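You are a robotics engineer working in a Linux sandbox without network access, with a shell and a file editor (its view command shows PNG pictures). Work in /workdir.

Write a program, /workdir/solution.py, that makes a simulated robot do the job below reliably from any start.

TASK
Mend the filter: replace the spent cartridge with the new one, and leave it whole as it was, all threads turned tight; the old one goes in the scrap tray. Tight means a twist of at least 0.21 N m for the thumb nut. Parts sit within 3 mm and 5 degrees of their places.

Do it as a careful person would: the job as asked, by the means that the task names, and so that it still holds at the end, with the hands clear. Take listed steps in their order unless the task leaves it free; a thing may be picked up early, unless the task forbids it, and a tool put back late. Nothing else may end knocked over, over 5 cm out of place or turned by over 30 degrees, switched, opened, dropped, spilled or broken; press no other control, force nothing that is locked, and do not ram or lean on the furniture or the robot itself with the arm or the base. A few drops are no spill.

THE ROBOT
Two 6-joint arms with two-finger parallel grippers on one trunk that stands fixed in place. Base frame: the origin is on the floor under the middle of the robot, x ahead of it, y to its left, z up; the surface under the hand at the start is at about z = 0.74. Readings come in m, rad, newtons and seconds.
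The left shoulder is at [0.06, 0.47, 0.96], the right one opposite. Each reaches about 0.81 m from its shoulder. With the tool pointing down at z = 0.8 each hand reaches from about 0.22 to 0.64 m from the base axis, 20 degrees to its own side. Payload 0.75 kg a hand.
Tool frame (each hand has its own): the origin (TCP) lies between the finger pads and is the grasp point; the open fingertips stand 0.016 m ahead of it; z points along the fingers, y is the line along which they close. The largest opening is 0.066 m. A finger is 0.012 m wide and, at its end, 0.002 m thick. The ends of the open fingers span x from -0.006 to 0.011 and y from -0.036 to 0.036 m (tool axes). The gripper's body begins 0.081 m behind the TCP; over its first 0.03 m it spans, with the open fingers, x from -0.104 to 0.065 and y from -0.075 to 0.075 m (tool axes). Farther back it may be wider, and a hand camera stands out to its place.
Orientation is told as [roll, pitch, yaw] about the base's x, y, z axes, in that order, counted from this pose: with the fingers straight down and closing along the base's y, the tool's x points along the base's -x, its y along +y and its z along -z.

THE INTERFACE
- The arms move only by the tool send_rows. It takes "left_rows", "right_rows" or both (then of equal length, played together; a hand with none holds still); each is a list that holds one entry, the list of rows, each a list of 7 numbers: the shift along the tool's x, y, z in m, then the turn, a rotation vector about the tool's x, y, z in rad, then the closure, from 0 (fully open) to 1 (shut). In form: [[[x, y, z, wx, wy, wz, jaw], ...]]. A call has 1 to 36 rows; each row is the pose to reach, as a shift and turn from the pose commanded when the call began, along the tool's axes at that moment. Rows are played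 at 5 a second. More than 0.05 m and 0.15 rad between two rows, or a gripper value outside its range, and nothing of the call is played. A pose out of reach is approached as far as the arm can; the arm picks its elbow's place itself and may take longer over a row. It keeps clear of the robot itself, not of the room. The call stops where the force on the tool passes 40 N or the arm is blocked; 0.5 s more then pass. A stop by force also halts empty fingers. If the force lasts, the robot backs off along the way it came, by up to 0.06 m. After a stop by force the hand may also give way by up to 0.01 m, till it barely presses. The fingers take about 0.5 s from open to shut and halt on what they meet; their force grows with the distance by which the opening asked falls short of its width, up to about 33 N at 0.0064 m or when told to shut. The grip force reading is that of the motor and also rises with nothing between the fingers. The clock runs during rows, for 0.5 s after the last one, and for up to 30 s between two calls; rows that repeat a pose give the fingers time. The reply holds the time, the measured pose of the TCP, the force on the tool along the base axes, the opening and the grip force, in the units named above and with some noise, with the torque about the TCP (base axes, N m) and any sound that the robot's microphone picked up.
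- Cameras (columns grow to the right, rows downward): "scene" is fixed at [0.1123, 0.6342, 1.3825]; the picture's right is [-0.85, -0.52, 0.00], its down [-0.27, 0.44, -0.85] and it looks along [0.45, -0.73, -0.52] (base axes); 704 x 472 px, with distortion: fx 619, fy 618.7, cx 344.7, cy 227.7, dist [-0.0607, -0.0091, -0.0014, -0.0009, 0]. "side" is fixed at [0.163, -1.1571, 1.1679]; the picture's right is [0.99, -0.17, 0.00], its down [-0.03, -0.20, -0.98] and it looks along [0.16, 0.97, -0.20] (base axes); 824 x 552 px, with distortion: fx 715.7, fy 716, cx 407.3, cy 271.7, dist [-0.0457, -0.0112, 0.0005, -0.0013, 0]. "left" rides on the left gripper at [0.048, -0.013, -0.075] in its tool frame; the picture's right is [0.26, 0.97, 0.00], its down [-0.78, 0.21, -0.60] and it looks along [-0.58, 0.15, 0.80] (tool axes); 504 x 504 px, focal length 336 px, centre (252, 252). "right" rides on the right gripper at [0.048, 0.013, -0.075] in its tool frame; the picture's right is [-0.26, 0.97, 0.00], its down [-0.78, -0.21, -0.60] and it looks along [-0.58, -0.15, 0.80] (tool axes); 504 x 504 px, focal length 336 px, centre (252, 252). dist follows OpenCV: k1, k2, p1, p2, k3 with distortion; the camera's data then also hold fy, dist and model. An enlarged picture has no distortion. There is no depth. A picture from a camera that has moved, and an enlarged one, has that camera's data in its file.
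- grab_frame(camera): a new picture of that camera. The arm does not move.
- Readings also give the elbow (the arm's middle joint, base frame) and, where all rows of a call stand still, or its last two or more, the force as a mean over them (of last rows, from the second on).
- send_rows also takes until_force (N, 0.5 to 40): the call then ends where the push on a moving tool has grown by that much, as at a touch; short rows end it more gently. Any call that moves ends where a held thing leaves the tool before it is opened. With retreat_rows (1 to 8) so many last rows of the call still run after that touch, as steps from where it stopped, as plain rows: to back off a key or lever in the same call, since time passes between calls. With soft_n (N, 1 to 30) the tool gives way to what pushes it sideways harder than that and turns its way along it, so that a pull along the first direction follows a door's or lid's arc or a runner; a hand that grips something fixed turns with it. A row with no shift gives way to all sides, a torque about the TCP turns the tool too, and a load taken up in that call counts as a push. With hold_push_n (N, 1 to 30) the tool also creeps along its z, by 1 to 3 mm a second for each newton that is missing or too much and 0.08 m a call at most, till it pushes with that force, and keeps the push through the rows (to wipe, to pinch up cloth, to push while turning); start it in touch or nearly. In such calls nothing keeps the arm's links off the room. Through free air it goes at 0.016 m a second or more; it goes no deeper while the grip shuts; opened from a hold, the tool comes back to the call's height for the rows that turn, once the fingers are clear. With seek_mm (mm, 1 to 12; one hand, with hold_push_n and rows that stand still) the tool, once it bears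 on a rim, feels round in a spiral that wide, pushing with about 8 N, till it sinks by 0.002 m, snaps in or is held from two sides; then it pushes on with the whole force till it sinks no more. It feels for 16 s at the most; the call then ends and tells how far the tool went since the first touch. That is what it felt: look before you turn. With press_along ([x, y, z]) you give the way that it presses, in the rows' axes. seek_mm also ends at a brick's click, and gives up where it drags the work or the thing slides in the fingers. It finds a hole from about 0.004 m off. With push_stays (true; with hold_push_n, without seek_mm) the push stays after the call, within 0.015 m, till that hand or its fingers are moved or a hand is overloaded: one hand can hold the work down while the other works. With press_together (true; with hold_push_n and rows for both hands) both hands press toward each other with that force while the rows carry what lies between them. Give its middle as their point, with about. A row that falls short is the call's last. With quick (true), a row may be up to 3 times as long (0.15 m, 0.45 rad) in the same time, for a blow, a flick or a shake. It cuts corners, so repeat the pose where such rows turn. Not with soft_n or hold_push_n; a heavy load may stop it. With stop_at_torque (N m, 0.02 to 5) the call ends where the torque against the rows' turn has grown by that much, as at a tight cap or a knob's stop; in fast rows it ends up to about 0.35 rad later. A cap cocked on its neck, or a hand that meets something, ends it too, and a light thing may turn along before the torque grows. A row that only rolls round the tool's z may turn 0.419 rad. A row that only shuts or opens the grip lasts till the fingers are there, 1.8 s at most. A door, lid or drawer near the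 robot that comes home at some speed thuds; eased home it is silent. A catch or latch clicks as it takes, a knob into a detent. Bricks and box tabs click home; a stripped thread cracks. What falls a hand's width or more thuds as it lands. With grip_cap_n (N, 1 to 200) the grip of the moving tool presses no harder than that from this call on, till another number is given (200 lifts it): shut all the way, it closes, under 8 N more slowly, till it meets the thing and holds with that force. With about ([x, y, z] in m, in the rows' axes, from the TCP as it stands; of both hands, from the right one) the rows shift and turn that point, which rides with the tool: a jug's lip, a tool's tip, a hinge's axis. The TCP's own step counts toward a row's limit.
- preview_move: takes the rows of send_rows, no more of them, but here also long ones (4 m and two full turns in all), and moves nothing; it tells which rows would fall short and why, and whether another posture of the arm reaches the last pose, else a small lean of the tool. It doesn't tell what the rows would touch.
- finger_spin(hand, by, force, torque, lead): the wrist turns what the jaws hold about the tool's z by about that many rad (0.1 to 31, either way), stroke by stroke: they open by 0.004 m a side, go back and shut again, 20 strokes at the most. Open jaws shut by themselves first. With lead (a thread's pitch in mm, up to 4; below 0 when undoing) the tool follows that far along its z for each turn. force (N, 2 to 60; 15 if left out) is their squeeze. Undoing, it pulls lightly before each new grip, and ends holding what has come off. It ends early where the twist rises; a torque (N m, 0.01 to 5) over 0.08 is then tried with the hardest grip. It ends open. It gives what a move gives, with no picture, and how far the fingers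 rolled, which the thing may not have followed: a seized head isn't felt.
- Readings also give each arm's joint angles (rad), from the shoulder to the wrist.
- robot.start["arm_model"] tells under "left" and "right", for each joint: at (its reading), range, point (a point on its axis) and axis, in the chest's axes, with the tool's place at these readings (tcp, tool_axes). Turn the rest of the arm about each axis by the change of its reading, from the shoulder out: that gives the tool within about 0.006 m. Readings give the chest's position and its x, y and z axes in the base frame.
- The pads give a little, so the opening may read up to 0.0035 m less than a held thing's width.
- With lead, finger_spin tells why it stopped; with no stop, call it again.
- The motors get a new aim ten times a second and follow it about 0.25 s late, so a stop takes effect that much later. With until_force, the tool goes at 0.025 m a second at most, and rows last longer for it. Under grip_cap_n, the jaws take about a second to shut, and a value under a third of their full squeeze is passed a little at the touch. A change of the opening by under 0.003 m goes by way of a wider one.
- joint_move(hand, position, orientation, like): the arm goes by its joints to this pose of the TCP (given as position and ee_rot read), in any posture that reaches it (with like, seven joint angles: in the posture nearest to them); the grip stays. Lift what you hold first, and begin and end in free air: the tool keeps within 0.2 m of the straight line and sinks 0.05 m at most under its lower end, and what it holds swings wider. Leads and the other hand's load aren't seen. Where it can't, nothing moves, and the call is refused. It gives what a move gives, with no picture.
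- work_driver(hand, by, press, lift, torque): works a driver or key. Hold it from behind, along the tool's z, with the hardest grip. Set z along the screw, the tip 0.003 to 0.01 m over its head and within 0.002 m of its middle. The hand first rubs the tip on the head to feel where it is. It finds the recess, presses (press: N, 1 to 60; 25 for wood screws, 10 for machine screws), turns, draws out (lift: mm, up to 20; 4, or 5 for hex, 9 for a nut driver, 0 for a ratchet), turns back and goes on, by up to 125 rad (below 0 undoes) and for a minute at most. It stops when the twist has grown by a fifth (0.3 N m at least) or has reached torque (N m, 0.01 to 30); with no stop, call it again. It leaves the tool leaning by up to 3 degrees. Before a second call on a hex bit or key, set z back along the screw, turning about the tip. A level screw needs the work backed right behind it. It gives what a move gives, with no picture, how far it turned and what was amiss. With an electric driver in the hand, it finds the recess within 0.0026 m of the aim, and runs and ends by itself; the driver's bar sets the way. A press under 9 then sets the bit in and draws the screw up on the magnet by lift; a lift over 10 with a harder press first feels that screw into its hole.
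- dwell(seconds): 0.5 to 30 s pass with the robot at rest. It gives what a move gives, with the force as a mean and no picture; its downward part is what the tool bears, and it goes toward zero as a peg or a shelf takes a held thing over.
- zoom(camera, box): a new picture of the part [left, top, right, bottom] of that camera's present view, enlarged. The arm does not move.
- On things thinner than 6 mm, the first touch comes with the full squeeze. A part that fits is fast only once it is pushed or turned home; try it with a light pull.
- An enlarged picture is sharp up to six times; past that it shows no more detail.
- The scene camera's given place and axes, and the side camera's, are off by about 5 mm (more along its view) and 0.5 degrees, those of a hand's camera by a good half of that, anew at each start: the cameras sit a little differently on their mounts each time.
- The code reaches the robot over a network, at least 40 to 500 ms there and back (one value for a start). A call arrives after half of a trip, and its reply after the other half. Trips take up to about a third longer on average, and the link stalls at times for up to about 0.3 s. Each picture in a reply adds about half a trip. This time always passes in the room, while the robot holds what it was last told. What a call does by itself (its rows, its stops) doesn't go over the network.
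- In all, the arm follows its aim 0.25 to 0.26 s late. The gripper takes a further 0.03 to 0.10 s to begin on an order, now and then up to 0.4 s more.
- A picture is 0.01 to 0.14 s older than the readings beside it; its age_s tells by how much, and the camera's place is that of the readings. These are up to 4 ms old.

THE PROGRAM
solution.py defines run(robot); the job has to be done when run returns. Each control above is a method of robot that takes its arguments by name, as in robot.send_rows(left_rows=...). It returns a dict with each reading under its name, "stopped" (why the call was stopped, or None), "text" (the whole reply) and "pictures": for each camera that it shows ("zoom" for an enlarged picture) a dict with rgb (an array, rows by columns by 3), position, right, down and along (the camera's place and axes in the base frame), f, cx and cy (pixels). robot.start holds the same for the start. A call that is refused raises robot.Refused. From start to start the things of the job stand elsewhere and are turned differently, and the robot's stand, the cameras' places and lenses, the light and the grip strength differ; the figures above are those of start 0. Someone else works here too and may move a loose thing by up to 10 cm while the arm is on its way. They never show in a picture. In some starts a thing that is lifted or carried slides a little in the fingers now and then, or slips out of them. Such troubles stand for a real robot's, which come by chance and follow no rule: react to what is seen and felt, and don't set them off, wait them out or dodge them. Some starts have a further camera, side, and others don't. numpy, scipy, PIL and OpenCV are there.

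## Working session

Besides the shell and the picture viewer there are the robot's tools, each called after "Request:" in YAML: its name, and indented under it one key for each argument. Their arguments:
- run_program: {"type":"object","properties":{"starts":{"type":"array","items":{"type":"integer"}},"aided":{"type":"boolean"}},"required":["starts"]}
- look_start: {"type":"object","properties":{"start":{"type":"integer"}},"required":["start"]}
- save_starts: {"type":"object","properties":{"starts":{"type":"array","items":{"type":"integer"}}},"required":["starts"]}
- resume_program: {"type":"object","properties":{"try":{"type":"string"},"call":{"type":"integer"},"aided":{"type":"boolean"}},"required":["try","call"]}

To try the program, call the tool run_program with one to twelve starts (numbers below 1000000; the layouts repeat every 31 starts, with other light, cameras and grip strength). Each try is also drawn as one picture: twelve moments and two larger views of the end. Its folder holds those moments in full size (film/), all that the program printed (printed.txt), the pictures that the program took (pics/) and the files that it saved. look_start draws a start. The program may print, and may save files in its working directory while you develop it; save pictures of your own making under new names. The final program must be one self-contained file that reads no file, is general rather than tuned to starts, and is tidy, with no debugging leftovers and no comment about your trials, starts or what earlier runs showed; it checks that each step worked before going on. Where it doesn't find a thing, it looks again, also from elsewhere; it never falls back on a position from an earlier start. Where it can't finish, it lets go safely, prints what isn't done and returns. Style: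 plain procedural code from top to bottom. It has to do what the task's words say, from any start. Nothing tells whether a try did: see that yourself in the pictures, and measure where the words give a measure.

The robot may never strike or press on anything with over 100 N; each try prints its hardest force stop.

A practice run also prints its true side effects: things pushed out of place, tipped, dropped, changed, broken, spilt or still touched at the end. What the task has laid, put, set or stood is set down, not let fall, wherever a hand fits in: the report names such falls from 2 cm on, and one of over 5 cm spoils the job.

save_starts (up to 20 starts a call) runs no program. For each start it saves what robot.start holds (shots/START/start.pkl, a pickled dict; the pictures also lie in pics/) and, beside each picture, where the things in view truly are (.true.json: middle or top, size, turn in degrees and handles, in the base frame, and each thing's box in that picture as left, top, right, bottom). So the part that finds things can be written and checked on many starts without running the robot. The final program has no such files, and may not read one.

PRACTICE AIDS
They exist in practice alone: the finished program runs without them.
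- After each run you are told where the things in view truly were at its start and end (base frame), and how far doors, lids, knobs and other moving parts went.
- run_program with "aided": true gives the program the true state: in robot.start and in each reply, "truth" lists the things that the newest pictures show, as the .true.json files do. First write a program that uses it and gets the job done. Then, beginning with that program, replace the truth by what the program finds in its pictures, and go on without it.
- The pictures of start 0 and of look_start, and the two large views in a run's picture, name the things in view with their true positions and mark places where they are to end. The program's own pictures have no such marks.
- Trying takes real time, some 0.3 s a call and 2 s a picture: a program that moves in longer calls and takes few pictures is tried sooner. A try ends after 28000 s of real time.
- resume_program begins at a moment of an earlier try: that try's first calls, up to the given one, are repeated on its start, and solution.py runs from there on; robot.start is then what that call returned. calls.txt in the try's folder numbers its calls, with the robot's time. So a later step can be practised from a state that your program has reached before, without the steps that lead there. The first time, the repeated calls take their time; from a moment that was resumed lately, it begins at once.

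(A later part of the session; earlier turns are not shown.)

```bash
cd /workdir; cat src/c_see.py src/d_shapes.py
```

```text
# ---------------------------------------------------------------- outlines in pictures

# What falls across an edge, from the inside of a thing to its outside, as weights on R, G, B.
CHANNELS = {'blue': (-1, 0, 1), 'plate': (1.3, -2.2, 0.9), 'dark': (-0.33, -0.33, -0.33),
            'black': (0, -0.3, -0.7), 'any': (0, 0, 0)}


def project(picture, points):
    """Pixels of points given in the camera's frame."""
    depth = np.maximum(points[..., 2], 1e-3)
    x, y = points[..., 0] / depth, points[..., 1] / depth
    if picture.get('dist') is not None:
        k1, k2, p1, p2, k3 = picture['dist']
        s = np.minimum(x * x + y * y, 1.0)
        g = 1 + s * (k1 + s * (k2 + s * k3))
        x, y = (x * g + 2 * p1 * x * y + p2 * (s + 2 * x * x),
                y * g + p1 * (s + 2 * y * y) + 2 * p2 * x * y)
    return np.stack([picture['f'] * x + picture['cx'] - 0.5,
                     picture.get('fy', picture['f']) * y + picture['cy'] - 0.5], -1)


def camera_pose(picture):
    return pose(picture['position'],
                nearest_rotation([picture['right'], picture['down'], picture['along']]))


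def prepare(picture):
    """Adds the smoothed image, scaled to a standard brightness, and the camera's pose."""
    image = cv2.GaussianBlur(picture['rgb'].astype(np.float32), (0, 0), 0.8)
    image *= 190 / max(np.percentile(image[::4, ::4, 1], 85), 60)
    return dict(picture, image=image, pose=camera_pose(picture),
                masked=np.zeros(image.shape[:2], np.uint8))


def outline(edges, eye, spacing):
    """Points of a thing's edges as seen from eye: place, tangent, way out, channel, edge number."""
    parts = []
    for number, (kind, channel, *size) in enumerate(edges):
        if kind == 'line':
            a, b, out = map(np.array, size[:3])
            count = max(3, int(np.linalg.norm(b - a) / spacing))
            points = a + np.outer((np.arange(count) + 0.5) / count, b - a)
            if (eye - a) @ out > 0:
                points = points - UP * size[3]
            along = np.tile((b - a) / np.linalg.norm(b - a), (count, 1))
            out = np.tile(out, (count, 1))
        elif kind == 'sides':
            radius, low, high = size
            if np.hypot(*eye[:2]) < 1.3 * radius:
                continue
            count = max(3, int((high - low) / spacing))
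            half = np.arccos(radius / np.hypot(*eye[:2]))
            angle = np.repeat(np.arctan2(eye[1], eye[0]) + np.array([-half, half]), count)
            out = np.c_[np.cos(angle), np.sin(angle), 0 * angle]
            heights = low + (high - low) * (np.arange(count) + 0.5) / count
            points = radius * out + np.outer(np.tile(heights, 2), UP)
            along = np.tile(UP, (2 * count, 1))
        else:
            radius, height, chamfer = (*size, 0.0)[:3]
            angle = np.linspace(0, 2 * np.pi, max(16, int(2 * np.pi * radius / spacing)), False)
            out = np.c_[np.cos(angle), np.sin(angle), 0 * angle]
            if kind != 'ring':
                out = out[(out @ eye > radius) == (kind == 'near')]
            points, along = radius * out + UP * height, np.cross(UP, out)
            points += chamfer * (UP - out) * (eye[2] - height < radius - out @ eye)[:, None]
        parts.append((points, along, out, np.tile(CHANNELS[channel], (len(points), 1)),
                      np.full(len(points), number)))
    return [np.concatenate(column) for column in zip(*parts)]


def hidden(points, eye, solids):
    """Which points lie behind one of the upright cylinders (radius, low, high)."""
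    ray = eye - points
    a = (ray[:, :2] ** 2).sum(1) + 1e-12
    b = (points[:, :2] * ray[:, :2]).sum(1)
    rise = np.where(np.abs(ray[:, 2]) < 1e-9, 1e-9, ray[:, 2])
    result = np.zeros(len(points), bool)
    for radius, low, high in solids:
        root = np.sqrt(np.maximum(b * b - a * ((points[:, :2] ** 2).sum(1) - radius ** 2), 0))
        ends = np.sort([(low - points[:, 2]) / rise, (high - points[:, 2]) / rise], axis=0)
        enter = np.maximum(np.maximum((-b - root) / a, ends[0]), 0)
        leave = np.minimum(np.minimum((-b + root) / a, ends[1]), 1)
        result |= (leave - enter) * np.linalg.norm(ray, axis=1) > 0.002
    return result


def visible_edges(picture, T, shape, covers, spacing):
    """The edge points in sight of a thing at T: place, pixel, normal in the picture, channel."""
    seen = inverse(picture['pose']) @ T
    eye = inverse(seen)[:3, 3]
    points, along, out, channel, number = outline(shape['edges'], eye, spacing)
    good = (apply(seen, points)[:, 2] > 0.02) & ~hidden(points, eye, shape['solids'])
    for other, solids in covers:
        into = inverse(other) @ T
        good &= ~hidden(apply(into, points), apply(into, eye), solids)
    pixel = project(picture, apply(seen, points))
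    along = project(picture, apply(seen, points + 1e-4 * along)) - pixel
    out = project(picture, apply(seen, points + 1e-4 * out)) - pixel
    normal = np.c_[along[:, 1], -along[:, 0]] / (np.linalg.norm(along, axis=1)[:, None] + 1e-12)
    normal[(normal * out).sum(1) < 0] *= -1
    good &= (pixel > 3).all(1) & (pixel < np.array(picture['masked'].shape[::-1]) - 4).all(1)
    good[good] = picture['masked'][pixel[good, 1].astype(int), pixel[good, 0].astype(int)] == 0
    return points[good], pixel[good], normal[good], channel[good], number[good]


def sample(image, pixels):
    return cv2.remap(image, pixels[..., 0].astype(np.float32), pixels[..., 1].astype(np.float32),
                     cv2.INTER_LINEAR, borderMode=cv2.BORDER_REPLICATE)


def contrast(drop, channel):
    """How well the colour drops (points, places, 3) agree with each point's channel."""
    strength = np.einsum('npc,nc->np', drop, channel)
    free = ~channel.any(1)
    strength[free] = np.linalg.norm(drop[free], axis=2) / 1.7
    return np.maximum(strength, 0)


def profiles(picture, pixel, normal, channel, reach):
    """Edge strength at every half pixel up to reach on both sides of each point."""
    places = np.arange(-reach - 1, reach + 1.01, 0.5)
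    colour = sample(picture['image'], pixel[:, None] + normal[:, None] * places[None, :, None])
    return contrast(colour[:, :-4] - colour[:, 4:], channel)


def nearest_peaks(strength, reach, width):
    """For each profile the offset of its most likely edge, and how clear that edge is."""
    places = np.arange(strength.shape[1]) * 0.5 - reach
    peak = np.zeros(strength.shape, bool)
    middle = strength[:, 1:-1]
    peak[:, 1:-1] = (middle >= strength[:, :-2]) & (middle > strength[:, 2:]) & (middle > 4)
    score = peak * strength / (strength + 25) * np.exp(-0.5 * (places / width) ** 2)
    rows, k = np.arange(len(strength)), np.clip(score.argmax(1), 1, strength.shape[1] - 2)
    a, b, c = strength[rows, k - 1], strength[rows, k], strength[rows, k + 1]
    fine = np.clip(0.5 * (a - c) / np.minimum(a - 2 * b + c, -1e-6), -1, 1)
    return places[k] + 0.5 * fine, peak[rows, k] * b / (b + 10)


def edge_motion(picture, T, points, normal):
    """How far each edge point moves along its normal for each nudge of the thing."""
    seen = inverse(picture['pose']) @ T
    pixel = project(picture, apply(seen, points))
    return np.stack([((project(picture, apply(seen @ nudge(e), points)) - pixel) * normal).sum(1)
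                     for e in 1e-5 * np.eye(6)], 1) / 1e-5


def pivoted(shifts, turns, pivot):
    """The spread of a round thing that may shift, and turn about the point at pivot on its axis."""
    spread = np.diag([*shifts, *turns, 1e-4])
    spread[:2, 3:5] = pivot * np.array([[0, -turns[1]], [turns[0], 0]])
    return spread


def search(picture, T, shape, covers, spread, rng):
    """A rough pose near T, by drawing ever narrower clouds of poses and scoring their edges."""
    points, pixel, normal, channel, _ = visible_edges(picture, T, shape, covers, shape['spacing'] * 2)
    if len(points) < 8:
        return T
    motion = edge_motion(picture, T, points, normal) @ spread
    wander = np.median(np.linalg.norm(motion, axis=1))
    reach = int(np.clip(4 * wander, 8, 90))
    strength = profiles(picture, pixel, normal, channel, reach)
    strength = (strength / (strength + 20)).astype(np.float32)
    mean, cloud = np.zeros(6), np.eye(6)
    for level in range(7):
        blur = max(0.8, 0.3 * wander * 0.65 ** level)
        soft = cv2.GaussianBlur(strength, (int(blur * 8) | 1, 1), 2 * blur) * np.sqrt(blur)
        draws = rng.multivariate_normal(mean, cloud, 1200)
        draws[0] = mean
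        column = np.clip(((draws @ motion.T + reach) * 2 + 0.5).astype(int), 0, soft.shape[1] - 1)
        score = soft[np.arange(len(soft)), column].sum(1) - 0.3 * (draws ** 2).sum(1)
        best = draws[np.argsort(-score)[:30]]
        mean, cloud = best[:10].mean(0), 1.3 * np.cov(best.T) + 1e-5 * np.eye(6)
    return T @ nudge(spread @ mean)


def refine(picture, T, shape, covers, prior, spread):
    """Draws the outline onto the nearest edges. Returns the pose, its match and its points."""
    stiffness = np.linalg.inv(spread @ spread.T)
    for width in (3, 2, 1.5, 1, 1, 1):
        points, pixel, normal, channel, _ = visible_edges(picture, T, shape, covers, shape['spacing'])
        if len(points) < 15:
            return T, 0.0, 0
        reach = int(3 * width) + 1
        off, weight = nearest_peaks(profiles(picture, pixel, normal, channel, reach), reach, 1.5 * width)
        weight = weight / (1 + (off / (1.3 * width)) ** 2) ** 2
        J = edge_motion(picture, T, points, normal)
        T = T @ nudge(np.linalg.solve(J.T @ (J * weight[:, None]) / 2 + stiffness,
                                      J.T @ (weight * off) / 2 - stiffness @ between(prior, T)))
    return T, weight.mean(), len(points)


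def fit(picture, prior, shape, spread, covers=(), tries=3):
    """The pose of a thing expected at prior, with its match (0 to 1) and number of edge points.

    spread is the square root of the prior's covariance, in the thing's own axes.
    """
    rng = np.random.default_rng(0)
    stiffness = np.linalg.inv(spread @ spread.T)
    results = [refine(picture, prior, shape, covers, prior, spread)]
    for _ in range(tries):
        rough = search(picture, prior, shape, covers, spread, rng)
        rough = search(picture, rough, shape, covers, 0.3 * spread, rng)
        results.append(refine(picture, rough, shape, covers, prior, spread))
    merit = [match * count - 0.5 * between(prior, T) @ stiffness @ between(prior, T)
             for T, match, count in results]
    best = results[int(np.argmax(merit))]
    picture.setdefault('marks', []).append(visible_edges(picture, best[0], shape, covers, shape['spacing'] * 1.5)[1])  #D
    return best


# ---------------------------------------------------------------- the things

def ring(radius, height, count=10):
    angle = np.arange(count) * 2 * np.pi / count
    return np.c_[radius * np.cos(angle), radius * np.sin(angle), np.full(count, height)]


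def column(low, high):
    return np.outer(np.linspace(low, high, 5), UP)


def plate_edges():
    edges = []
    for s in (-1, 1):
        edges += [('line', 'plate', (s * 0.052, -0.091, 0.0034), (s * 0.052, 0.091, 0.0034), (s, 0, 0), 0.0034),
                  ('line', 'plate', (-0.052, s * 0.091, 0.0034), (0.052, s * 0.091, 0.0034), (0, s, 0), 0.0034)]
    return edges


# Each thing stands on its origin. Edges are what the outline fit looks for, solids what hides
# other edges, and patches the colours by which the thing is first found on the table.
CARTRIDGE = {
    'edges': [('ring', 'any', 0.023, 0.094), ('near', 'any', 0.023, 0.087), ('ring', 'dark', 0.0086, 0.094),
              ('sides', 'any', 0.023, 0.002, 0.092), ('near', 'any', 0.023, 0.0)],
    'solids': [(0.023, 0.0, 0.094)], 'rings': [(0.023, 0.007), (0.023, 0.087), (0.0086, 0.0), (0.0086, 0.094)],
    'spacing': 0.0015, 'radius': 0.023, 'height': 0.094, 'pad': 0.072, 'shut': 0.041, 'tilts': (-0.45, 1.15)}
SHAPES = {
    'base': {
        'edges': plate_edges() + [('near', 'blue', 0.037, 0.004), ('sides', 'blue', 0.037, 0.006, 0.036),
                                  ('far', 'blue', 0.037, 0.038)],
        'solids': [(0.037, 0.004, 0.038), (0.004, 0.038, 0.151)], 'spacing': 0.0025, 'height': 0.151,
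        'patches': [('blue', ring(0.023, 0.134)), ('blue', ring(0.035, 0.03)), ('dark', ring(0.008, 0.155)),
                    ('not table', ring(0.047, 0.004)), ('table', ring(0.125, 0.0, 16))]},
    'new': dict(CARTRIDGE, colours=('pale', 'pale'),
                patches=[('white', ring(0.016, 0.094)), ('not table', column(0.02, 0.07)),
                         ('table', ring(0.04, 0.0, 16)), ('table', ring(0.034, 0.094, 16))]),
    'spent': dict(CARTRIDGE, colours=('brown', 'brown'), tilts=(-0.45, 0.9),
                  patches=[('brown', ring(0.016, 0.094)), ('brown', column(0.02, 0.07))]),
    'bell': {
        'edges': [('near', 'blue', 0.029, 0.097), ('near', 'any', 0.029, 0.102), ('ring', 'any', 0.0048, 0.104),
                  ('far', 'blue', 0.029, 0.102, 0.002), ('sides', 'any', 0.029, 0.01, 0.1)],
        'solids': [(0.029, 0.0, 0.102)], 'rings': [(0.029, 0.097), (0.0048, 0.104)], 'colours': ('bluish', 'blue'),
        'spacing': 0.002, 'radius': 0.029, 'height': 0.104, 'pad': 0.086, 'shut': 0.053, 'tilts': (-0.45, 1.15),
        'patches': [('blue', ring(0.014, 0.104)), ('blue', ring(0.024, 0.104)), ('table', ring(0.04, 0.104, 16))]},
    'nut': {
        'edges': [('far', 'black', 0.0161, 0.021), ('sides', 'black', 0.0161, 0.007, 0.021),
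                  ('near', 'black', 0.0161, 0.007), ('ring', 'any', 0.0043, 0.021)],
        'solids': [(0.0161, 0.007, 0.021), (0.008, 0.0, 0.007)], 'rings': [(0.0043, 0.0), (0.0043, 0.021)],
        'spacing': 0.0012, 'radius': 0.016, 'height': 0.021, 'pad': 0.014, 'shut': 0.0225, 'tilts': (-0.6, 0.8),
        'patches': [('black', ring(0.01, 0.018)), ('black', ring(0.01, 0.01)), ('not black', ring(0.026, 0.014, 16))]},
    'tray': {
        'solids': [], 'radius': 0.09, 'height': 0.028,
        'patches': [('ruddy', ring(0.025, 0.01)), ('ruddy', ring(0.057, 0.02, 16)), ('table', ring(0.1, 0.02, 24))]},
}
SEAT = {'spent': 0.030, 'new': 0.030, 'bell': 0.030, 'nut': 0.134}
ROD_TIP = 0.151

# One finger of the open hand in the tool's frame: outer edge, tip, inner edge; and a hull round it.
FINGER = np.array([[12.36, 43.71, -4.0], [8.2, 35.32, 16.03], [7.07, 33.12, 16.3],
                   [-1.49, 32.98, 16.1], [-9.66, 35.21, -7.0]]) * 1e-3
FINGER_HULL = np.array([[9, 35, 17], [8, 32, 17], [-3, 32, 17], [-26, 38, -50], [-26, 80, -50],
                        [24, 62, -45]]) * 1e-3


def finger_shape():
    edges = []
    for side in (1, -1):
        p = FINGER * [1, side, 1]
        edges += [('line', 'dark', p[0], p[1], (1, 0, 0), 0), ('line', 'dark', p[2], p[3], (0, -side, 1), 0),
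                  ('line', 'dark', p[3], p[4], (-1, -side, 0), 0)]
    return {'edges': edges, 'solids': [], 'spacing': 0.0006}


def assembled(parts):
    """The base with parts on it, given as heights by name, as one shape."""
    shape = dict(SHAPES['base'])
    for name, z in parts.items():
        edges = [(kind, channel, radius, size[0] + z, *(h + z * (kind == 'sides') for h in size[1:]))
                 for kind, channel, radius, *size in SHAPES[name]['edges'] if radius > 0.01]
        shape['edges'] = shape['edges'] + (edges if name != 'spent' or 'bell' not in parts else [])
        shape['solids'] = shape['solids'] + [(r, low + z, high + z) for r, low, high in SHAPES[name]['solids']]
    if not parts:
        shape['edges'] = shape['edges'] + [('sides', 'any', 0.004, 0.046, 0.149)]
    return shape


def all_round(name):
    """A part's shape with the edges that may show whichever way up it is."""
    shape = SHAPES[name]
    rims = [(radius, z) for radius, *ends in shape['solids'] for z in ends] + shape['rings']
    return dict(shape, edges=[('sides', 'any', *solid) for solid in shape['solids']]
                + [('ring', 'any', *rim) for rim in rims])


def shape_seen(picture, name, T):
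    """The shape by which a part at T is best followed in a picture."""
    eye = apply(inverse(T), picture['pose'][:3, 3])
    return SHAPES[name] if eye[2] > SHAPES[name]['height'] + 0.02 else all_round(name)


def middle(name, T):
    return apply(T, UP * SHAPES[name]['height'] / 2)


def lowest(name, T):
    """The height of the lowest point of a part at T."""
    return T[2, 3] + min(z * T[2, 2] - radius * np.sin(lean(T))
                         for radius, *ends in SHAPES[name]['solids'] for z in ends)


def resting(name, place, angle, yaw=0.0):
    """The pose of a part that rests on a place, with its top leant by angle toward yaw."""
    T = pose(np.zeros(3), turn(UP * yaw) @ turn([0, angle, 0]))
    return shifted(T, place - np.r_[middle(name, T)[:2], lowest(name, T)])


def lying_patches(name, yaw):
    """The colours on and round a long part that lies with its top toward yaw."""
    radius, height, (body, top) = (SHAPES[name][key] for key in ('radius', 'height', 'colours'))
    core, aside = column(0.1 * height, 0.9 * height), np.array([0, radius + 0.012, 0])
    around = np.vstack([core + aside, core - aside, -0.03 * UP, (height + 0.03) * UP])
    T = resting(name, np.zeros(3), np.pi / 2, yaw)
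    return [(body, apply(T, core)), (top, apply(T, ring(radius / 2, height - 0.002, 4))),
            ('not ' + body, apply(T, around))]


# ---------------------------------------------------------------- finding things on the table

GRID_STEP = 0.005
GRID = np.stack(np.meshgrid(np.arange(0.12, 0.76, GRID_STEP), np.arange(-0.6, 0.6, GRID_STEP), [TABLE],
                            indexing='ij'), -1)[:, :, 0]


def distances(place):
    return np.linalg.norm(GRID[..., :2] - place[:2], axis=2)


def depth_in(cells):
    """For each cell how far it lies inside a set of cells."""
    return cv2.distanceTransform(cells.astype(np.uint8), cv2.DIST_L2, 5) * GRID_STEP


def colour_maps(picture):
    """For each colour of the job how much each pixel looks like it, from 0 to 1."""
    def above(value, limit, soft):
        return np.clip(0.5 + (value - limit) / soft, 0, 1)

    R, G, B = picture['image'].transpose(2, 0, 1)
    total = R + G + B + 30
    table = above((2 * G - R - B) / total, 0.04, 0.03) * above(total, 200, 80)
    red = above((R - G) / total, 0.12, 0.06) * above((B - G) / total, -0.05, 0.04)
    brown = above((R - B) / total, 0.12, 0.06) * above((G - B) / total, 0.05, 0.04)
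    dark, bluish = above(-total, -230, 100), above((B - R) / total, 0.08, 0.06)
    grey = (1 - table) * (1 - bluish) * (1 - np.maximum(red, brown))
    maps = {'table': table, 'dark': dark, 'white': (1 - table) * above(total, 520, 120), 'bluish': bluish,
            'blue': above((B - R) / total, 0.15, 0.1), 'brown': brown, 'ruddy': np.maximum(red, brown),
            'pale': grey * (1 - dark), 'black': grey * above(-total, -330, 100)}
    return {**maps, **{'not ' + colour: 1 - share for colour, share in maps.items()}}


def on_grid(picture, colours, offset, unseen):
    """The colour map's value at each table cell shifted by offset."""
    seen = apply(inverse(picture['pose']), GRID + offset)
    pixel = project(picture, seen).astype(np.float32)
    pixel[(seen[..., 2] < 0.03) | (np.hypot(seen[..., 0], seen[..., 1]) > 1.2 * seen[..., 2])] = -10
    colours = np.where(picture['masked'] > 0, unseen, colours).astype(np.float32)
    return cv2.remap(colours, pixel[..., 0], pixel[..., 1], cv2.INTER_LINEAR,
                     borderMode=cv2.BORDER_CONSTANT, borderValue=unseen)


def candidates(picture, patches, allowed=True, count=3, apart=0.035):
    """The places on the table whose colours best suit some patches, each with its score."""
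    maps = colour_maps(picture)
    shares = [np.mean([on_grid(picture, maps[colour], point, 0.3) for point in points], 0)
              for colour, points in patches]
    score = np.prod(shares, 0) ** (1 / len(shares)) * allowed
    places = []
    for _ in range(count):
        best = np.unravel_index(score.argmax(), score.shape)
        near = distances(GRID[best]) < apart
        if score[best] > 0.5:
            places.append((GRID[near & (score > score[best] - 0.02)].mean(0), score[best]))
        score = score * ~near
    return places
```

```bash
cd /workdir; cat src/e_look.py src/f_plan.py
```

```text
# ---------------------------------------------------------------- looking

# Doubt about an arm's six joint offsets and its shift, before and after it has first seen the filter.
FIRST_DOUBT = np.array([0.012, 0.012, 0.012, 0.03, 0.03, 0.045, 0.015, 0.015, 0.003])
LATER_DOUBT = np.array([0.003, 0.003, 0.003, 0.008, 0.008, 0.008, 0.002, 0.002, 0.002])


def calibrate_mount(S, hand):
    """Finds from the open fingers how the camera really sits on the hand."""
    arm = S[hand]
    picture = prepare(S['robot'].grab_frame(camera=hand)['pictures'][hand])
    T, match, _ = fit(picture, arm['read'], finger_shape(), np.diag([0.003] * 3 + [0.002] * 3), tries=4)
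    print('mount', hand, mm(between(arm['read'], T)), round(match, 2))  #D
    if match > arm.get('mount match', 0.4):
        arm['mount'], arm['mount match'] = inverse(T) @ arm['read'], match
    return match


def mask(picture, corners):
    """Rules out what lies behind the hull of some points, given in the camera's frame."""
    hull = cv2.convexHull(np.clip(project(picture, corners), -3e4, 3e4).astype(np.int32))
    cv2.fillConvexPoly(picture['masked'], hull, 1)
    cv2.polylines(picture['masked'], [hull], True, 1, 5)


def photo(S, hand):
    """A picture from a hand, with the camera's corrected pose and the fingers masked."""
    arm = S[hand]
    picture = prepare(S['robot'].grab_frame(camera=hand)['pictures'][hand])
    picture['on tool'] = arm['mount'] @ inverse(forward(arm, arm['q'])[0]) @ picture['pose']
    picture['pose'] = true_pose(arm) @ picture['on tool']
    for side in (1, -1):
        corners = (FINGER_HULL + [0, (arm['width'] - OPENING) / 2, 0]) * [1, side, 1]
        mask(picture, apply(inverse(picture['on tool']), corners))
    return picture


def mask_load(S, hand, picture):
    """The picture with the part that the hand holds, if any, masked too."""
    name = S[hand]['holds']
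    if name:
        corners = np.vstack([ring(SHAPES[name]['radius'] + 0.003, z, 16) for z in (0, SHAPES[name]['height'])])
        mask(picture, apply(inverse(picture['pose']) @ S['at'][name], corners))
    return picture


def covers(S, *ignored):
    """What may hide an edge: the solids of all known things but the ignored ones."""
    return [(T, SHAPES[name]['solids']) for name, T in S['at'].items() if name not in ignored]


def locate_hand(S, hand, picture, doubt=LATER_DOUBT):
    """Corrects the arm's error from where the filter shows in its picture. Tells whether it did."""
    arm, base = S[hand], S['at']['base']

    def apparent(error):
        return picture['pose'] @ inverse(true_pose(arm, error=error) @ picture['on tool']) @ base

    A = np.stack([between(base, apparent(arm['error'] + e)) / 1e-5 for e in 1e-5 * np.eye(9)], 1) * doubt
    T, match, count = fit(picture, base, assembled(S['mounted']), np.linalg.cholesky(A @ A.T),
                          covers(S, 'base', *S['mounted']), tries=5 if doubt is FIRST_DOUBT else 2)
    before = true_pose(arm)  #D
    good = match > 0.33 and count > 100
    if good:
        for _ in range(3):
            arm['error'] = arm['error'] + doubt * (np.linalg.pinv(A) @ between(apparent(arm['error']), T))
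        picture['pose'] = true_pose(arm) @ picture['on tool']
    print('  hand', hand, 'fix', mm(miss(true_pose(arm), before)), 'match %.2f' % match, count); show(S, picture, 'locate')  #D
    return good


def outlook(arm, angle):
    """A pose high over the table, turned by angle from straight ahead toward the robot's middle."""
    shoulder = arm['points'][1]
    ahead = np.array([np.cos(angle), -np.sign(shoulder[1]) * np.sin(angle), 0])
    return tool_pose(arm, shoulder * [1, 1, 0] + 0.3 * ahead + UP * (TABLE + 0.29), -0.15)


def sight(S, hand, tilt, doubt=LATER_DOUBT):
    """Brings an empty hand to a view of the filter and corrects the arm's error there."""
    arm, foot = S[hand], S['at']['base'][:3, 3]
    ahead = turn(UP * heading(arm, foot))[:, 0]
    for back, height in ((0.04, 0.2), (0.09, 0.24), (0.14, 0.22)):
        back += 0.05 * (doubt is FIRST_DOUBT) + 0.9 * height * np.tan(min(tilt, 0.7))
        travel(S, hand, tool_pose(arm, foot - back * ahead + UP * height, min(tilt, 0.7)))
        if locate_hand(S, hand, photo(S, hand), doubt):
            return
    raise Unfinished('the %s hand cannot make out the filter' % hand)


def spot_filter(S, picture):
    """Takes the filter's place from a picture, if it shows there."""
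    spread = np.diag([0.008, 0.008, 0.004, 0.025, 0.025, 0.15])
    fits = [fit(picture, pose(place, turn(UP * yaw)), assembled(S['mounted']), spread, tries=1)
            for place, _ in candidates(picture, SHAPES['base']['patches'], count=2) for yaw in np.arange(-1.2, 1.8, 0.4)]
    T, match, count = max(fits, key=lambda result: result[1] * result[2], default=(None, 0, 0))
    print('filter', T if T is None else mm(T[:3, 3]), round(match, 2), count)  #D
    if match < 0.38 or count < 200:
        return False
    eye, ray = picture['pose'][:3, 3], T[:3, 3] - picture['pose'][:3, 3]
    S['at']['base'] = pose(eye + ray * (TABLE - eye[2]) / ray[2], turn(UP * np.arctan2(T[1, 0], T[0, 0])))
    for name, z in S['mounted'].items():
        S['at'][name] = shifted(S['at']['base'], UP * z)
    return True


def find_filter(S):
    if spot_filter(S, prepare(S['robot'].grab_frame(camera='scene')['pictures']['scene'])):
        return
    for hand in HANDS:
        for angle in (0.6, 1.0, 0.2):
            travel(S, hand, outlook(S[hand], angle))
            if spot_filter(S, photo(S, hand)):
                return
        park(S, hand)
    raise Unfinished('the filter was not found')


def measure(S, picture, name, expected, doubt):
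    """The pose of a part that is within about doubt of where it is expected, and its match."""
    height, standing = SHAPES[name]['height'], lean(expected) < 0.01
    if standing:
        spread = pivoted([doubt, doubt, 0.003], [0.015, 0.015], 0.0)
    else:
        spread = pivoted([0.8 * doubt, doubt, doubt], [min(1.8 * doubt / height, 0.2)] * 2, height / 2)
    T, match, count = fit(picture, expected, shape_seen(picture, name, expected), spread, covers(S, name), tries=2)
    print('  see', name, mm(miss(T, expected))[:5], 'match %.2f' % match, count, 'lean %.2f low %.3f' % (lean(T), lowest(name, T) - TABLE))  #D
    if standing:
        likely, T = abs(T[2, 3] - expected[2, 3]) < 0.012 and lean(T) < 0.1, pose(T[:3, 3])
    else:
        likely = lowest(name, T) > TABLE - 3 * doubt - 0.004
    return (T, match) if likely and match > 0.36 and count > 40 else (None, 0.0)


def nut_posture(S, picture, place, angles):
    """The pose that best suits a close picture of the nut resting on a place, upright or leant by one of the angles."""
    finds = []
    for angle in (0.0, *angles):
        free = np.sin(angle) > 0.01
        spread = pivoted([0.004] * 3, [0.25 if free else 0.02, 0.1 if free else 0.02], SHAPES['nut']['height'] / 2)
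        for yaw in np.arange(8 if free else 1) * np.pi / 4:
            T, match, count = fit(picture, resting('nut', place, angle, yaw), all_round('nut'), spread,
                                  covers(S, 'nut'), tries=2)
            if match > 0.38:
                finds.append(((match - 0.3) * count * (1 if angle else 1.15), T if angle else pose(T[:3, 3])))
    print('  posture', [(int(m), round(float(lean(T)), 2)) for m, T in sorted(finds, key=lambda f: -f[0])[:6]])  #D
    return max(finds, key=lambda found: found[0], default=(0, None))[1]


def open_ground(S, margin):
    """The cells in reach on which a thing may rest.

    They lie at the filter, in the tray, or by no more than a margin off the ground that has been seen bare.
    """
    labels = cv2.connectedComponents(S['bare'].astype(np.uint8))[1]
    table = labels == np.bincount(labels[S['bare']], minlength=1).argmax()
    allowed = depth_in(~table) - depth_in(table) < margin
    for other in {'base', 'tray'} & set(S['at']):
        allowed |= distances(S['at'][other][:3, 3]) < 0.11
    span = np.minimum(*(distances(S[hand]['points'][1]) for hand in HANDS))
    return allowed & (distances(S['at']['base'][:3, 3]) > 0.045) & (span < 0.68)


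def spot_thing(S, pictures, name):
    """Takes the place of a thing that stands on the table from the picture that shows it best."""
    shape, finds = SHAPES[name], []
    least_score, least_match = {'tray': (0.8, 0.0), 'nut': (0.88, 0.38)}.get(name, (0.5, 0.47))
    # Other small black things lie on the table, so the nut is sought only where it has been bare.
    ground = open_ground(S, -0.012 if name == 'nut' else shape['radius'] + 0.012)
    for picture in pictures:
        for place, score in candidates(picture, shape['patches'], ground, apart=max(shape['radius'], 0.035)):
            print('  candidate', name, mm(place), round(score, 2))  #D
            if score > least_score:
                T, match = (pose(place), 1.0) if name == 'tray' else measure(S, picture, name, pose(place), 0.006)
                finds += [(match * score, T)] * int(match > least_match)
    if finds:
        S['at'][name] = at_height(max(finds, key=lambda found: found[0])[1], TABLE)
    return bool(finds)


def spot_fallen(S, pictures, name):
    """Takes the pose of a long part that lies on its side from the picture that shows it best."""
    ground, finds = open_ground(S, 0.008), []
    for picture in pictures if 'colours' in SHAPES[name] else ():
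        guesses = [(score, resting(name, place, np.pi / 2, yaw)) for yaw in np.arange(16) * np.pi / 8
                   for place, score in candidates(picture, lying_patches(name, yaw), ground, 2)]
        for score, guess in sorted(guesses, key=lambda guess: -guess[0])[:8]:
            T, match = measure(S, picture, name, guess, 0.008)
            if match * score > 0.35:
                sunk, ray = max(TABLE - lowest(name, T), 0), picture['pose'][:3, 3] - middle(name, T)
                finds.append((match * score - 4 * sunk, shifted(T, ray * sunk / ray[2])))
    print('  fallen', [(round(m, 2), mm(middle(name, T))) for m, T in sorted(finds, key=lambda f: -f[0])[:3]])  #D
    if finds:
        S['at'][name] = max(finds, key=lambda found: found[0])[1]
    return bool(finds)


def survey(S, hand, angles=(1.0, 0.6, 0.2)):
    """Looks over a hand's side of the table and notes where it is bare. Returns the pictures."""
    pictures = []
    for angle in angles:
        travel(S, hand, outlook(S[hand], angle))
        pictures.append(mask_load(S, hand, photo(S, hand)))
        show(S, pictures[-1], 'survey')  #D
    S[hand]['bare'] = np.any([on_grid(p, colour_maps(p)['table'], 0, 0.0) > 0.5 for p in pictures], 0)
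    S['bare'] = S['bare'] | S[hand]['bare']
    return pictures


def find(S, hand, name):
    """Finds a thing on the table anew, with this hand's camera or else with the other's too."""
    for angles in ((1.0, 0.6, 0.2), (0.0, 0.4, 0.8, 1.2)):
        pictures = survey(S, hand, angles)
        if spot_thing(S, pictures, name):
            return
        park(S, hand)
        more = survey(S, OTHER[hand], angles)
        park(S, OTHER[hand])
        if spot_thing(S, more, name) or spot_fallen(S, pictures + more, name):
            return
    raise Unfinished('the %s was not found' % NAMES[name])


def park(S, hand):
    travel(S, hand, outlook(S[hand], 0.5))


def ground_is(picture, place, colour, radius):
    """Whether all that a picture shows of the ground round a place has the colour."""
    shares = on_grid(picture, colour_maps(picture)[colour], 0, -1.0)
    shares = shares[(distances(place) < radius) & (shares >= 0)]
    print('  ground', colour, len(shares), round(float(shares.mean()), 2) if len(shares) else None)  #D
    return np.sum(shares < 0.5) <= 3 + 0.1 * len(shares)


# ---------------------------------------------------------------- choosing grips and places
#
# A grip's tilt is the angle between the fingers and the part's axis. Its roll is the angle
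# by which the hand is turned about the vertical from the direction of its arm.

PAD_AHEAD = 0.007       # from the TCP to the middle of the pads
CARRY = 0.170           # height of a carried part's foot over the table
MOST_ROLL = 2.85
TRUNK_FRONT = 0.15      # a hand near the table has to stay ahead of this


def hand_points():
    """Points on the outside of the open hand, in the tool's frame."""
    x, y, z = np.linspace(-0.104, 0.068, 14), np.linspace(-0.075, 0.075, 13), np.linspace(-0.19, -0.078, 8)
    body = [np.stack(np.meshgrid(*face), -1).reshape(-1, 3) for face in ((x, y, z[-1:]), (x[[0, -1]], y, z))]
    tip = np.array([[-0.004, 0.033, 0.008], [0.009, 0.04, 0.008]])
    root = np.array([[-0.026, 0.075, -0.05], [0.024, 0.062, -0.05]])
    finger = np.vstack([tip + share * (root - tip) for share in np.linspace(0, 1, 7)])
    return np.vstack([*body, finger, finger * [1, -1, 1]])


HAND_POINTS = hand_points()


def reliefs(S, name):
    """How high all but one part reach over each cell: as they are, and widened by one and by two cells."""
    foot = S['at']['base'][:3, 3]
    # What stands on ground that never was bare is taken to be low, except behind the filter.
    heights = np.where(S['bare'], 0, np.clip(2.5 * (GRID[..., 0] - foot[0] - 0.09), 0.028, 0.26))
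    heights[distances(S['at']['tray'][:3, 3]) < 0.05] = 0.004
    heights[GRID[..., 0] < TRUNK_FRONT] = 0.21
    for other in set(S['at']) - {name}:
        T = S['at'][other]
        for radius, low, high in SHAPES[other]['solids']:
            for point in apply(T, column(low, high)):
                top = point[2] + radius * np.sin(lean(T)) - TABLE
                heights = np.maximum(heights, top * (distances(point) < max(radius, 0.008)))
    return [TABLE + cv2.dilate(heights, np.ones((size, size), np.uint8)) for size in (1, 3, 5)]


def hindrance(arm, T, heights):
    """How badly the open hand fits in at a pose, and its arm reaches there: 0 with ease, over 9 not at all."""
    points = apply(T, HAND_POINTS)
    cells = np.clip(np.rint((points - GRID[0, 0])[:, :2] / GRID_STEP).astype(int), 0, np.array(GRID.shape[:2]) - 1)
    inside = [0.008 + np.max(level[cells[:, 0], cells[:, 1]] - points[:, 2]) for level in heights]
    wrist = stretch(arm, T)
    return np.clip(inside, 0, [0.05, 0.02, 0.02]) @ [200, 50, 20] + 100 * max(wrist - REACH, 0.16 - wrist, 0)


def grasp_pose(arm, name, T, tilt, roll=0.0):
    """The tool's pose round a part at T. A part that is not on end decides the roll itself."""
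    pad = apply(T, UP * SHAPES[name]['pad'])
    pad[2] = max(pad[2], TABLE + 0.012)
    if np.sin(lean(T)) > 0.15:
        roll += np.angle(complex(*T[:2, 2]) * np.exp(-1j * (heading(arm, pad) + roll)))
    facing = turn(UP * (heading(arm, pad) + np.clip(roll, -MOST_ROLL, MOST_ROLL)))
    slant = np.clip(tilt - lean(T), *SHAPES[name]['tilts'])
    return pose(pad, facing @ turn([0, -slant, 0]) @ DOWN) @ pose([0, 0, -PAD_AHEAD])


def approach(arm, name, T, tilt, roll=0.0, away=0.0):
    """The grasp pose as far as the arm reaches it, drawn back and up by away."""
    tool = grasp_pose(arm, name, T, tilt, roll)
    return shifted(within_reach(arm, tool, apply(tool, UP * PAD_AHEAD)) @ pose([0, 0, -away]), UP * away)


def grip_tilt(arm):
    return (np.arctan2(arm['grip'][2, 0], -arm['grip'][2, 2]) + 1) % (2 * np.pi) - 1


def release_lean(name, tilt):
    """How a part in a grip is set down: upright or nearly if the hand can lean so far, else on its side."""
    excess = tilt - SHAPES[name]['tilts'][1]
    return max(excess, 0.0 if excess < 0.25 else np.pi / 2)


def holding(arm, place):
    """The tool's pose that has the held part rest on a place, as far as the arm reaches."""
    T = resting(arm['holds'], place, arm['lean']) @ inverse(arm['grip'])
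    for _ in range(2):
        yaw = heading(arm, T[:3, 3]) + arm['roll'] - np.arctan2(-T[0, 1], T[1, 1])
        T = pose(place, turn(UP * yaw)) @ pose(-place) @ T
    return within_reach(arm, T, place)


def own_hand(S, name):
    """The hand that is nearer to where a part belongs."""
    place = S['at']['tray' if name == 'spent' else 'base'][:3, 3]
    return min(HANDS, key=lambda hand: gap(S[hand]['points'][1], place))


def working_tilt(S, hand, name):
    """The tilt that a hand needs to carry a part over the rod, or a loose spent cartridge over the tray."""
    place = S['at']['tray' if name == 'spent' and name not in S['mounted'] else 'base'][:3, 3]
    top = place + UP * (CARRY + SHAPES[name]['pad'] + PAD_AHEAD)
    return 0.0 if name == 'nut' else max(least_tilt(S[hand], top), 0.15)


def suits(S, hand, name, tilt):
    """Whether a part in such a grip can go straight to where it belongs."""
    if name in ('nut', 'spent'):
        return hand == own_hand(S, name) and (name == 'spent' or abs(tilt) < 0.12)
    return working_tilt(S, hand, name) - 0.12 < tilt < 0.95


def choose_grip(S, name):
    """The hand, tilt and roll with which a part is held, or else is best taken."""
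    for hand in HANDS:
        if S[hand]['holds'] == name:
            return hand, grip_tilt(S[hand]), 0.0
    if name in S['mounted']:
        return own_hand(S, name), working_tilt(S, own_hand(S, name), name), 0.0
    postures = [S['at'][name]]
    if name in ('new', 'spent') and lean(postures[0]) > 0.5:
        postures.append(postures[0] @ pose(UP * SHAPES[name]['height'], turn([np.pi, 0, 0])))
    heights, choices = reliefs(S, name), []
    for hand, T in product(HANDS, postures):
        arm, wanted, slants = S[hand], working_tilt(S, hand, name), np.arange(*SHAPES[name]['tilts'], 0.15)
        if np.sin(lean(T)) > 0.15:
            rolls = [np.angle(complex(*T[:2, 2]) * np.exp(-1j * heading(arm, T[:3, 3])))]
        else:
            slants, rolls = [wanted, *slants], np.linspace(-MOST_ROLL, MOST_ROLL, 19)
        for tilt in lean(T) + np.array(slants):
            release = release_lean(name, tilt)
            cost = (wanted + abs(tilt - release - wanted) + 0.1 * gap(arm['points'][1], T[:3, 3])
                    + 1.5 * (not suits(S, hand, name, tilt)) + 1.5 * release * (name != 'spent'))
            choices += [(cost + 0.25 * abs(roll) + hindrance(arm, grasp_pose(arm, name, T, tilt, roll), heights),
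                         hand, T, tilt, roll) for roll in rolls]
    cost, hand, S['at'][name], tilt, roll = min(choices, key=lambda choice: choice[0])
    print('grip', name, hand, 'cost %.2f tilt %.2f roll %.2f lean %.2f' % (cost, tilt, roll, lean(S['at'][name])), mm(middle(name, S['at'][name]) - S['at']['base'][:3, 3]))  #D
    if cost > 14:
        raise Unfinished('no hand can get at the %s' % NAMES[name])
    return hand, tilt, roll


def free_spot(S, hand):
    """A bare place for the held part, not behind the filter, with room to set it down and to take it again."""
    arm, foot = S[hand], S['at']['base'][:3, 3]
    name, lying = arm['holds'], arm['lean'] > 1
    taker = own_hand(S, name) if name in ('nut', 'spent') else hand
    room = depth_in(cv2.morphologyEx(arm['bare'].astype(np.uint8), cv2.MORPH_CLOSE, np.ones((3, 3), np.uint8)))
    span, depth = distances(arm['points'][1]), GRID[..., 0]
    margins = [room - 0.05 - 0.2 * lying * SHAPES[name]['height'], span - 0.28, 3 * (0.57 - span), foot[0] + 0.015 - depth]
    margins += [distances(middle(other, T)) - (0.07 if 'nut' in (name, other) else 0.12)
                for other, T in S['at'].items() if other != name and other not in S['mounted']]
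    score = (np.minimum(np.min(margins, 0), 0.015) + 0.05 * (depth - distances(foot)))[::2, ::2].ravel()
    heights, places, best = reliefs(S, name), GRID[::2, ::2].reshape(-1, 3), (-np.inf, None)
    for k in np.argsort(-score):
        if score[k] < best[0] or room[::2, ::2].ravel()[k] < 0.03:
            continue
        T = resting(name, places[k], np.pi / 2 * lying, heading(arm, places[k]))
        again = grasp_pose(S[taker], name, T, 0.0 if lying else working_tilt(S, taker, name))
        trouble = hindrance(arm, holding(arm, places[k]), heights) + 0.5 * hindrance(S[taker], again, heights)
        best = max(best, (score[k] - 0.015 * trouble, k, trouble))
    if best[0] < -0.08:
        raise Unfinished('there is no free place on the table')
    print('spot', name, mm(places[best[1]] - foot), 'margins', mm([m[::2, ::2].ravel()[best[1]] for m in margins]), 'trouble %.2f' % best[2]); LOG.append(dict(kind='bare', hand=hand, bare=arm['bare'].copy(), all=S['bare'].copy(), spot=places[best[1]], things={k: v.copy() for k, v in S['at'].items()}))  #D
    return places[best[1]]
```

```bash
cd /workdir; cat src/f_hand.py
```

```text
# ---------------------------------------------------------------- handling

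# For each part the heights of its foot at which it has to slip over something on its way down.
LEDGES = {'new': (ROD_TIP, 0.040), 'bell': (0.124, 0.054, 0.038), 'nut': (ROD_TIP,)}


def has_hold(arm, name):
    return arm['squeeze'] > 4 and -0.006 < arm['width'] - 2 * SHAPES[name]['radius'] < 0.003


def take_hold(S, hand, name, T):
    """Notes that the shut fingers hold the part at T, which they have centred and squared between them."""
    arm, tool = S[hand], true_pose(S[hand])
    across, pad = tool[:3, 1], apply(T, UP * SHAPES[name]['pad'])
    axes = nearest_rotation([np.cross(across, T[:3, 2]), across, np.cross(np.cross(across, T[:3, 2]), across)])
    foot = pad - across * (across @ (pad - tool[:3, 3])) - axes[:, 2] * SHAPES[name]['pad']
    S['at'][name] = pose(foot, axes)
    arm['grip'], arm['holds'] = inverse(tool) @ S['at'][name], name
    arm['lean'], arm['roll'] = release_lean(name, grip_tilt(arm)), 0.0
    S['mounted'].pop(name, None)


def check_grip(S, hand):
    """Makes sure that the part is still held, and measures how it now sits in the fingers."""
    arm = S[hand]
    name = arm['holds']
    if not has_hold(arm, name):
        raise Mishap('the %s has left the fingers' % NAMES[name])
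    picture = photo(S, hand)
    spread = pivoted([0.002, 0.0007, 0.003], [0.015, 0.04], SHAPES[name]['pad'])
    for widen in (1, 3):
        T, match, count = fit(picture, S['at'][name], shape_seen(picture, name, S['at'][name]), spread * widen, tries=2)
        print('  grip', name, mm(between(S['at'][name], T))[:5], 'match %.2f' % match, count, 'w %.4f' % arm['width'], 'tilt %.2f' % grip_tilt(arm))  #D
        if match > 0.36:
            arm['grip'], S['at'][name] = inverse(true_pose(arm)) @ T, T
            break
    show(S, picture, 'grip'); tell(S, name)  #D
    return picture


def come_near(S, hand, name, tilt, roll):
    """Takes the open hand by way of a view of the filter to a close view of a part."""
    arm, T = S[hand], S['at'][name]
    sight(S, hand, max(tilt, 0.0))
    if abs(roll) > 1.0:
        travel(S, hand, tool_pose(arm, np.r_[T[:2, 3], SAFE_HEIGHT + 0.04], 0.0))
    travel(S, hand, approach(arm, name, T, tilt, roll, 0.03))


def close_in(S, hand, name, tilt, roll):
    """Brings the open fingers from a close view round a part, looking at each stage."""
    arm = S[hand]
    for doubt, away in ((0.008, 0.03), (0.004, 0.0), (0.002, 0.0)):
        picture = photo(S, hand)
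        seen, _ = measure(S, picture, name, S['at'][name], doubt)
        show(S, picture, name)  #D
        if seen is None:
            S['lost'] = name
            raise Mishap('the %s is not where it was' % NAMES[name])
        S['at'][name] = seen
        settle(S, hand, approach(arm, name, seen, tilt, roll, away), 0.002 + 0.04 * away, 2)


def shut_on(S, hand, name):
    """Shuts the fingers as far as a firm hold of the part needs."""
    set_jaw(S, hand, SHAPES[name]['shut'])
    if not has_hold(S[hand], name):
        S['lost'] = name
        raise Mishap('the fingers missed the %s' % NAMES[name])


def lift(S, hand):
    """Lifts the held part straight up to the height at which it is carried, and unrolls the wrist."""
    arm = S[hand]
    T, pad = S['at'][arm['holds']], SHAPES[arm['holds']]['pad']
    rise = UP * (TABLE + CARRY + pad - apply(T, UP * pad)[2])
    move(S, hand, within_reach(arm, shifted(true_pose(arm), rise), T[:3, 3] + rise), pace=0.015)
    if abs(arm['aim'][5]) > 1.0:
        roll_to(S, hand, 0.0)
    check_grip(S, hand)


def pick(S, hand, name, tilt, roll):
    """Takes a part from the table, or off the rod."""
    if name == 'nut' and name in S['mounted']:
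        unscrew(S, hand)
    else:
        come_near(S, hand, name, tilt, roll)
        close_in(S, hand, name, tilt, roll)
        shut_on(S, hand, name)
        take_hold(S, hand, name, S['at'][name])
        tell(S, name)  #D
    lift(S, hand)


def carry(S, hand, place):
    """Carries the lifted part to above a place. Returns the picture taken there."""
    move(S, hand, holding(S[hand], np.r_[place[:2], TABLE + CARRY]), pace=0.02)
    return check_grip(S, hand)


def let_go(S, hand):
    """Opens the fingers and draws them off the part. Returns where its foot then is."""
    arm = S[hand]
    name, arm['holds'], upright = arm['holds'], None, arm['lean'] < 1
    S['lost'] = name
    set_jaw(S, hand, OPENING)
    move(S, hand, shifted(true_pose(arm) @ pose([0, 0, -0.025]), UP * 0.03), pace=0.015)
    picture = photo(S, hand)
    expected = pose(S['at'][name][:3, 3]) if upright else S['at'][name]
    seen, _ = measure(S, picture, name, expected, 0.004 if upright else 0.008)
    show(S, picture, 'left ' + name); tell(S, name)  #D
    if seen is None:
        raise Mishap('the %s is not as it was put' % NAMES[name])
    S['lost'], S['at'][name] = None, seen
    return seen[:3, 3]


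def set_down(S, hand, place, colour):
    """Sets the held part on a place, if the ground there still has its colour."""
    arm = S[hand]
    name = arm['holds']
    if not ground_is(mask_load(S, hand, carry(S, hand, place)), place, colour, 0.04):
        raise Mishap('the place for the %s has changed' % NAMES[name])
    move(S, hand, holding(arm, place + UP * 0.028), pace=0.02)
    check_grip(S, hand)
    move(S, hand, holding(arm, place - UP * 0.002), pace=0.006)
    print('  down', mm(S['at'][name][:3, 3] - place), 'low %.4f' % (lowest(name, S['at'][name]) - place[2]), np.round(arm['wrench'], 2))  #D
    if lowest(name, S['at'][name]) - place[2] > 0.012:
        raise Mishap('the %s has come down on something' % NAMES[name])
    let_go(S, hand)


def lower_past(S, hand, ledge):
    """Lowers the held part along the rod from just over a ledge to well below it.

    Where it comes down on the ledge instead, it is lifted and tried a little to the side.
    """
    arm, axis = S[hand], S['at']['base'][:3, 3]
    name = arm['holds']
    for aside in [np.zeros(3)] * 2 + list(ring(0.0018, 0.0, 5)) + list(ring(0.0034, 0.0, 8)):
        move(S, hand, holding(arm, axis + aside + UP * (ledge + 0.007)), pace=0.012)
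        check_grip(S, hand)
        settle(S, hand, holding(arm, axis + aside + UP * (ledge + 0.007)))
        move(S, hand, holding(arm, axis + aside + UP * (ledge - 0.012)), pace=0.004)
        print('  past', name, ledge, mm(S['at'][name][:3, 3] - axis), np.round(arm['wrench'], 2)); tell(S, name)  #D
        if S['at'][name][2, 3] - TABLE < ledge - 0.005:
            return
    raise Mishap('the %s does not go on' % NAMES[name])


def put_on(S, hand):
    """Takes the held part down the rod as far as it goes."""
    carry(S, hand, S['at']['base'][:3, 3])
    for ledge in LEDGES[S[hand]['holds']]:
        lower_past(S, hand, ledge)


def mount(S, name, height):
    S['mounted'][name] = height
    S['at'][name] = shifted(S['at']['base'], UP * height)


def seat(S, hand):
    """Presses the held part home, lets go and makes sure that it sits at its height."""
    arm, axis = S[hand], S['at']['base'][:3, 3]
    name = arm['holds']
    move(S, hand, holding(arm, axis + UP * (SEAT[name] - 0.008)), pace=0.004)
    print('  seat', name, mm(S['at'][name][:3, 3] - axis), np.round(arm['wrench'], 2))  #D
    move(S, hand, holding(arm, axis + UP * SEAT[name]), pace=0.004)
    foot = let_go(S, hand)
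    print('  seated', name, mm(foot - axis))  #D
    if foot[2] - TABLE - SEAT[name] > 0.005:
        S['lost'] = name
        raise Mishap('the %s is not home' % NAMES[name])
    mount(S, name, SEAT[name])


# ---------------------------------------------------------------- the thumb nut

STROKE = 2.75           # the wrist rolls from this angle on one side to the same on the other
THREAD_TOP = 0.1415     # height of the nut's foot where it leaves the thread
RISE = 0.00125 * STROKE / np.pi     # of the nut in one stroke
TIGHT = 0.21


def turning_pose(S, hand, height):
    """The tool's pose round the nut with its foot at a height, the wrist's axis along the rod."""
    return approach(S[hand], 'nut', shifted(S['at']['base'], UP * (height + 0.002)), 0.0)


def reach_for_nut(S, hand):
    """Sets the open fingers round the nut on the rod."""
    travel(S, hand, turning_pose(S, hand, SEAT['nut'] + 0.035))
    for height in (SEAT['nut'] + 0.035, SEAT['nut'] + 0.003):
        settle(S, hand, turning_pose(S, hand, height), 0.002)
        locate_hand(S, hand, photo(S, hand))


def regrip(S, hand, angle):
    """Opens, rolls the wrist to an angle, centres the fingers on the nut and shuts."""
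    set_jaw(S, hand, 0.046)
    roll_to(S, hand, angle)
    goal = turning_pose(S, hand, np.clip(S['nut height'], SEAT['nut'], THREAD_TOP))
    settle(S, hand, goal @ nudge(between(goal, true_pose(S[hand])) * [0, 0, 0, 0, 0, 1]), 0.0017)
    shut_on(S, hand, 'nut')


def comes_off(S, hand):
    """Pulls lightly at the nut. If it follows, it is lifted clear of the rod."""
    arm = S[hand]
    start = true_pose(arm)
    move(S, hand, shifted(start, UP * 0.015), pace=0.004)
    print('  pull', mm(true_pose(arm)[:3, 3] - start[:3, 3]), np.round(arm['wrench'], 2)); tell(S, 'nut')  #D
    rise = true_pose(arm)[2, 3] - start[2, 3]
    if rise < 0.003:
        move(S, hand, start, pace=0.004)
        return False
    take_hold(S, hand, 'nut', shifted(S['at']['base'], UP * (THREAD_TOP + rise)))
    move(S, hand, shifted(start, UP * 0.028), pace=0.006)
    return True


def unscrew(S, hand):
    """Undoes the nut and lifts it off the rod."""
    reach_for_nut(S, hand)
    shut_on(S, hand, 'nut')
    for _ in range(14):
        if S['nut height'] >= THREAD_TOP and comes_off(S, hand):
            return
        regrip(S, hand, STROKE)
        stopped = roll_to(S, hand, -STROKE)
        S['nut height'] += RISE
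        print('  undo', mm(true_pose(S[hand])[:3, 3] - S['at']['base'][:3, 3]), 'w %.4f' % S[hand]['width'], S[hand]['squeeze'], np.round(S[hand]['wrench'], 2)); tell(S, 'nut')  #D
        if stopped:
            raise Mishap(stopped)
    raise Unfinished('the thumb nut does not come off')


def twist(arm):
    """The torque with which the wrist turns clockwise."""
    return -arm['wrench'][3:] @ arm['read'][:3, 2]


def tighten(S, hand, friction):
    """Turns the nut on in small steps. Returns the greatest twist felt, less the wrist's friction."""
    arm, greatest = S[hand], 0.0
    if arm['spin'] * arm['aim'][5] > 1.2:
        regrip(S, hand, 0.0)
    for _ in range(32):
        send(S, hand, [[0, 0, 0, 0, 0, 0.045, arm['jaw']]] * 3)
        print('  tight q7 %.3f' % arm['q'][5], 'w %.4f' % arm['width'], 'twist %.3f' % twist(arm)); tell(S, 'nut')  #D
        greatest = max(greatest, twist(arm) - friction)
        if greatest > TIGHT + 0.13:
            break
    return greatest


def screw(S, hand):
    """Runs the nut in the fingers down the thread and tightens it. Returns the twist that it then stands."""
    arm, running = S[hand], []
    for _ in range(14):
        stopped = roll_to(S, hand, STROKE, 0.2, stop_at_torque=0.12)
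        print('  on', mm(true_pose(arm)[:3, 3] - S['at']['base'][:3, 3]), 'q7 %.2f' % arm['q'][5], 'w %.4f' % arm['width'], 'twist %.3f' % twist(arm), np.round(arm['wrench'], 2)); tell(S, 'nut')  #D
        S['nut height'] = max(S['nut height'] - RISE, SEAT['nut'])
        if not has_hold(arm, 'nut'):
            raise Mishap('the thumb nut has left the fingers')
        if stopped or twist(arm) > 0.17:
            reached = tighten(S, hand, np.clip(np.median(running or [0.05]), 0.03, 0.1))
            if reached > TIGHT + 0.04:
                return reached
        else:
            running.append(twist(arm))
        regrip(S, hand, -STROKE)
        move(S, hand, shifted(true_pose(arm), -UP * 0.002), pace=0.004)
    raise Mishap('the thumb nut does not turn tight')
```

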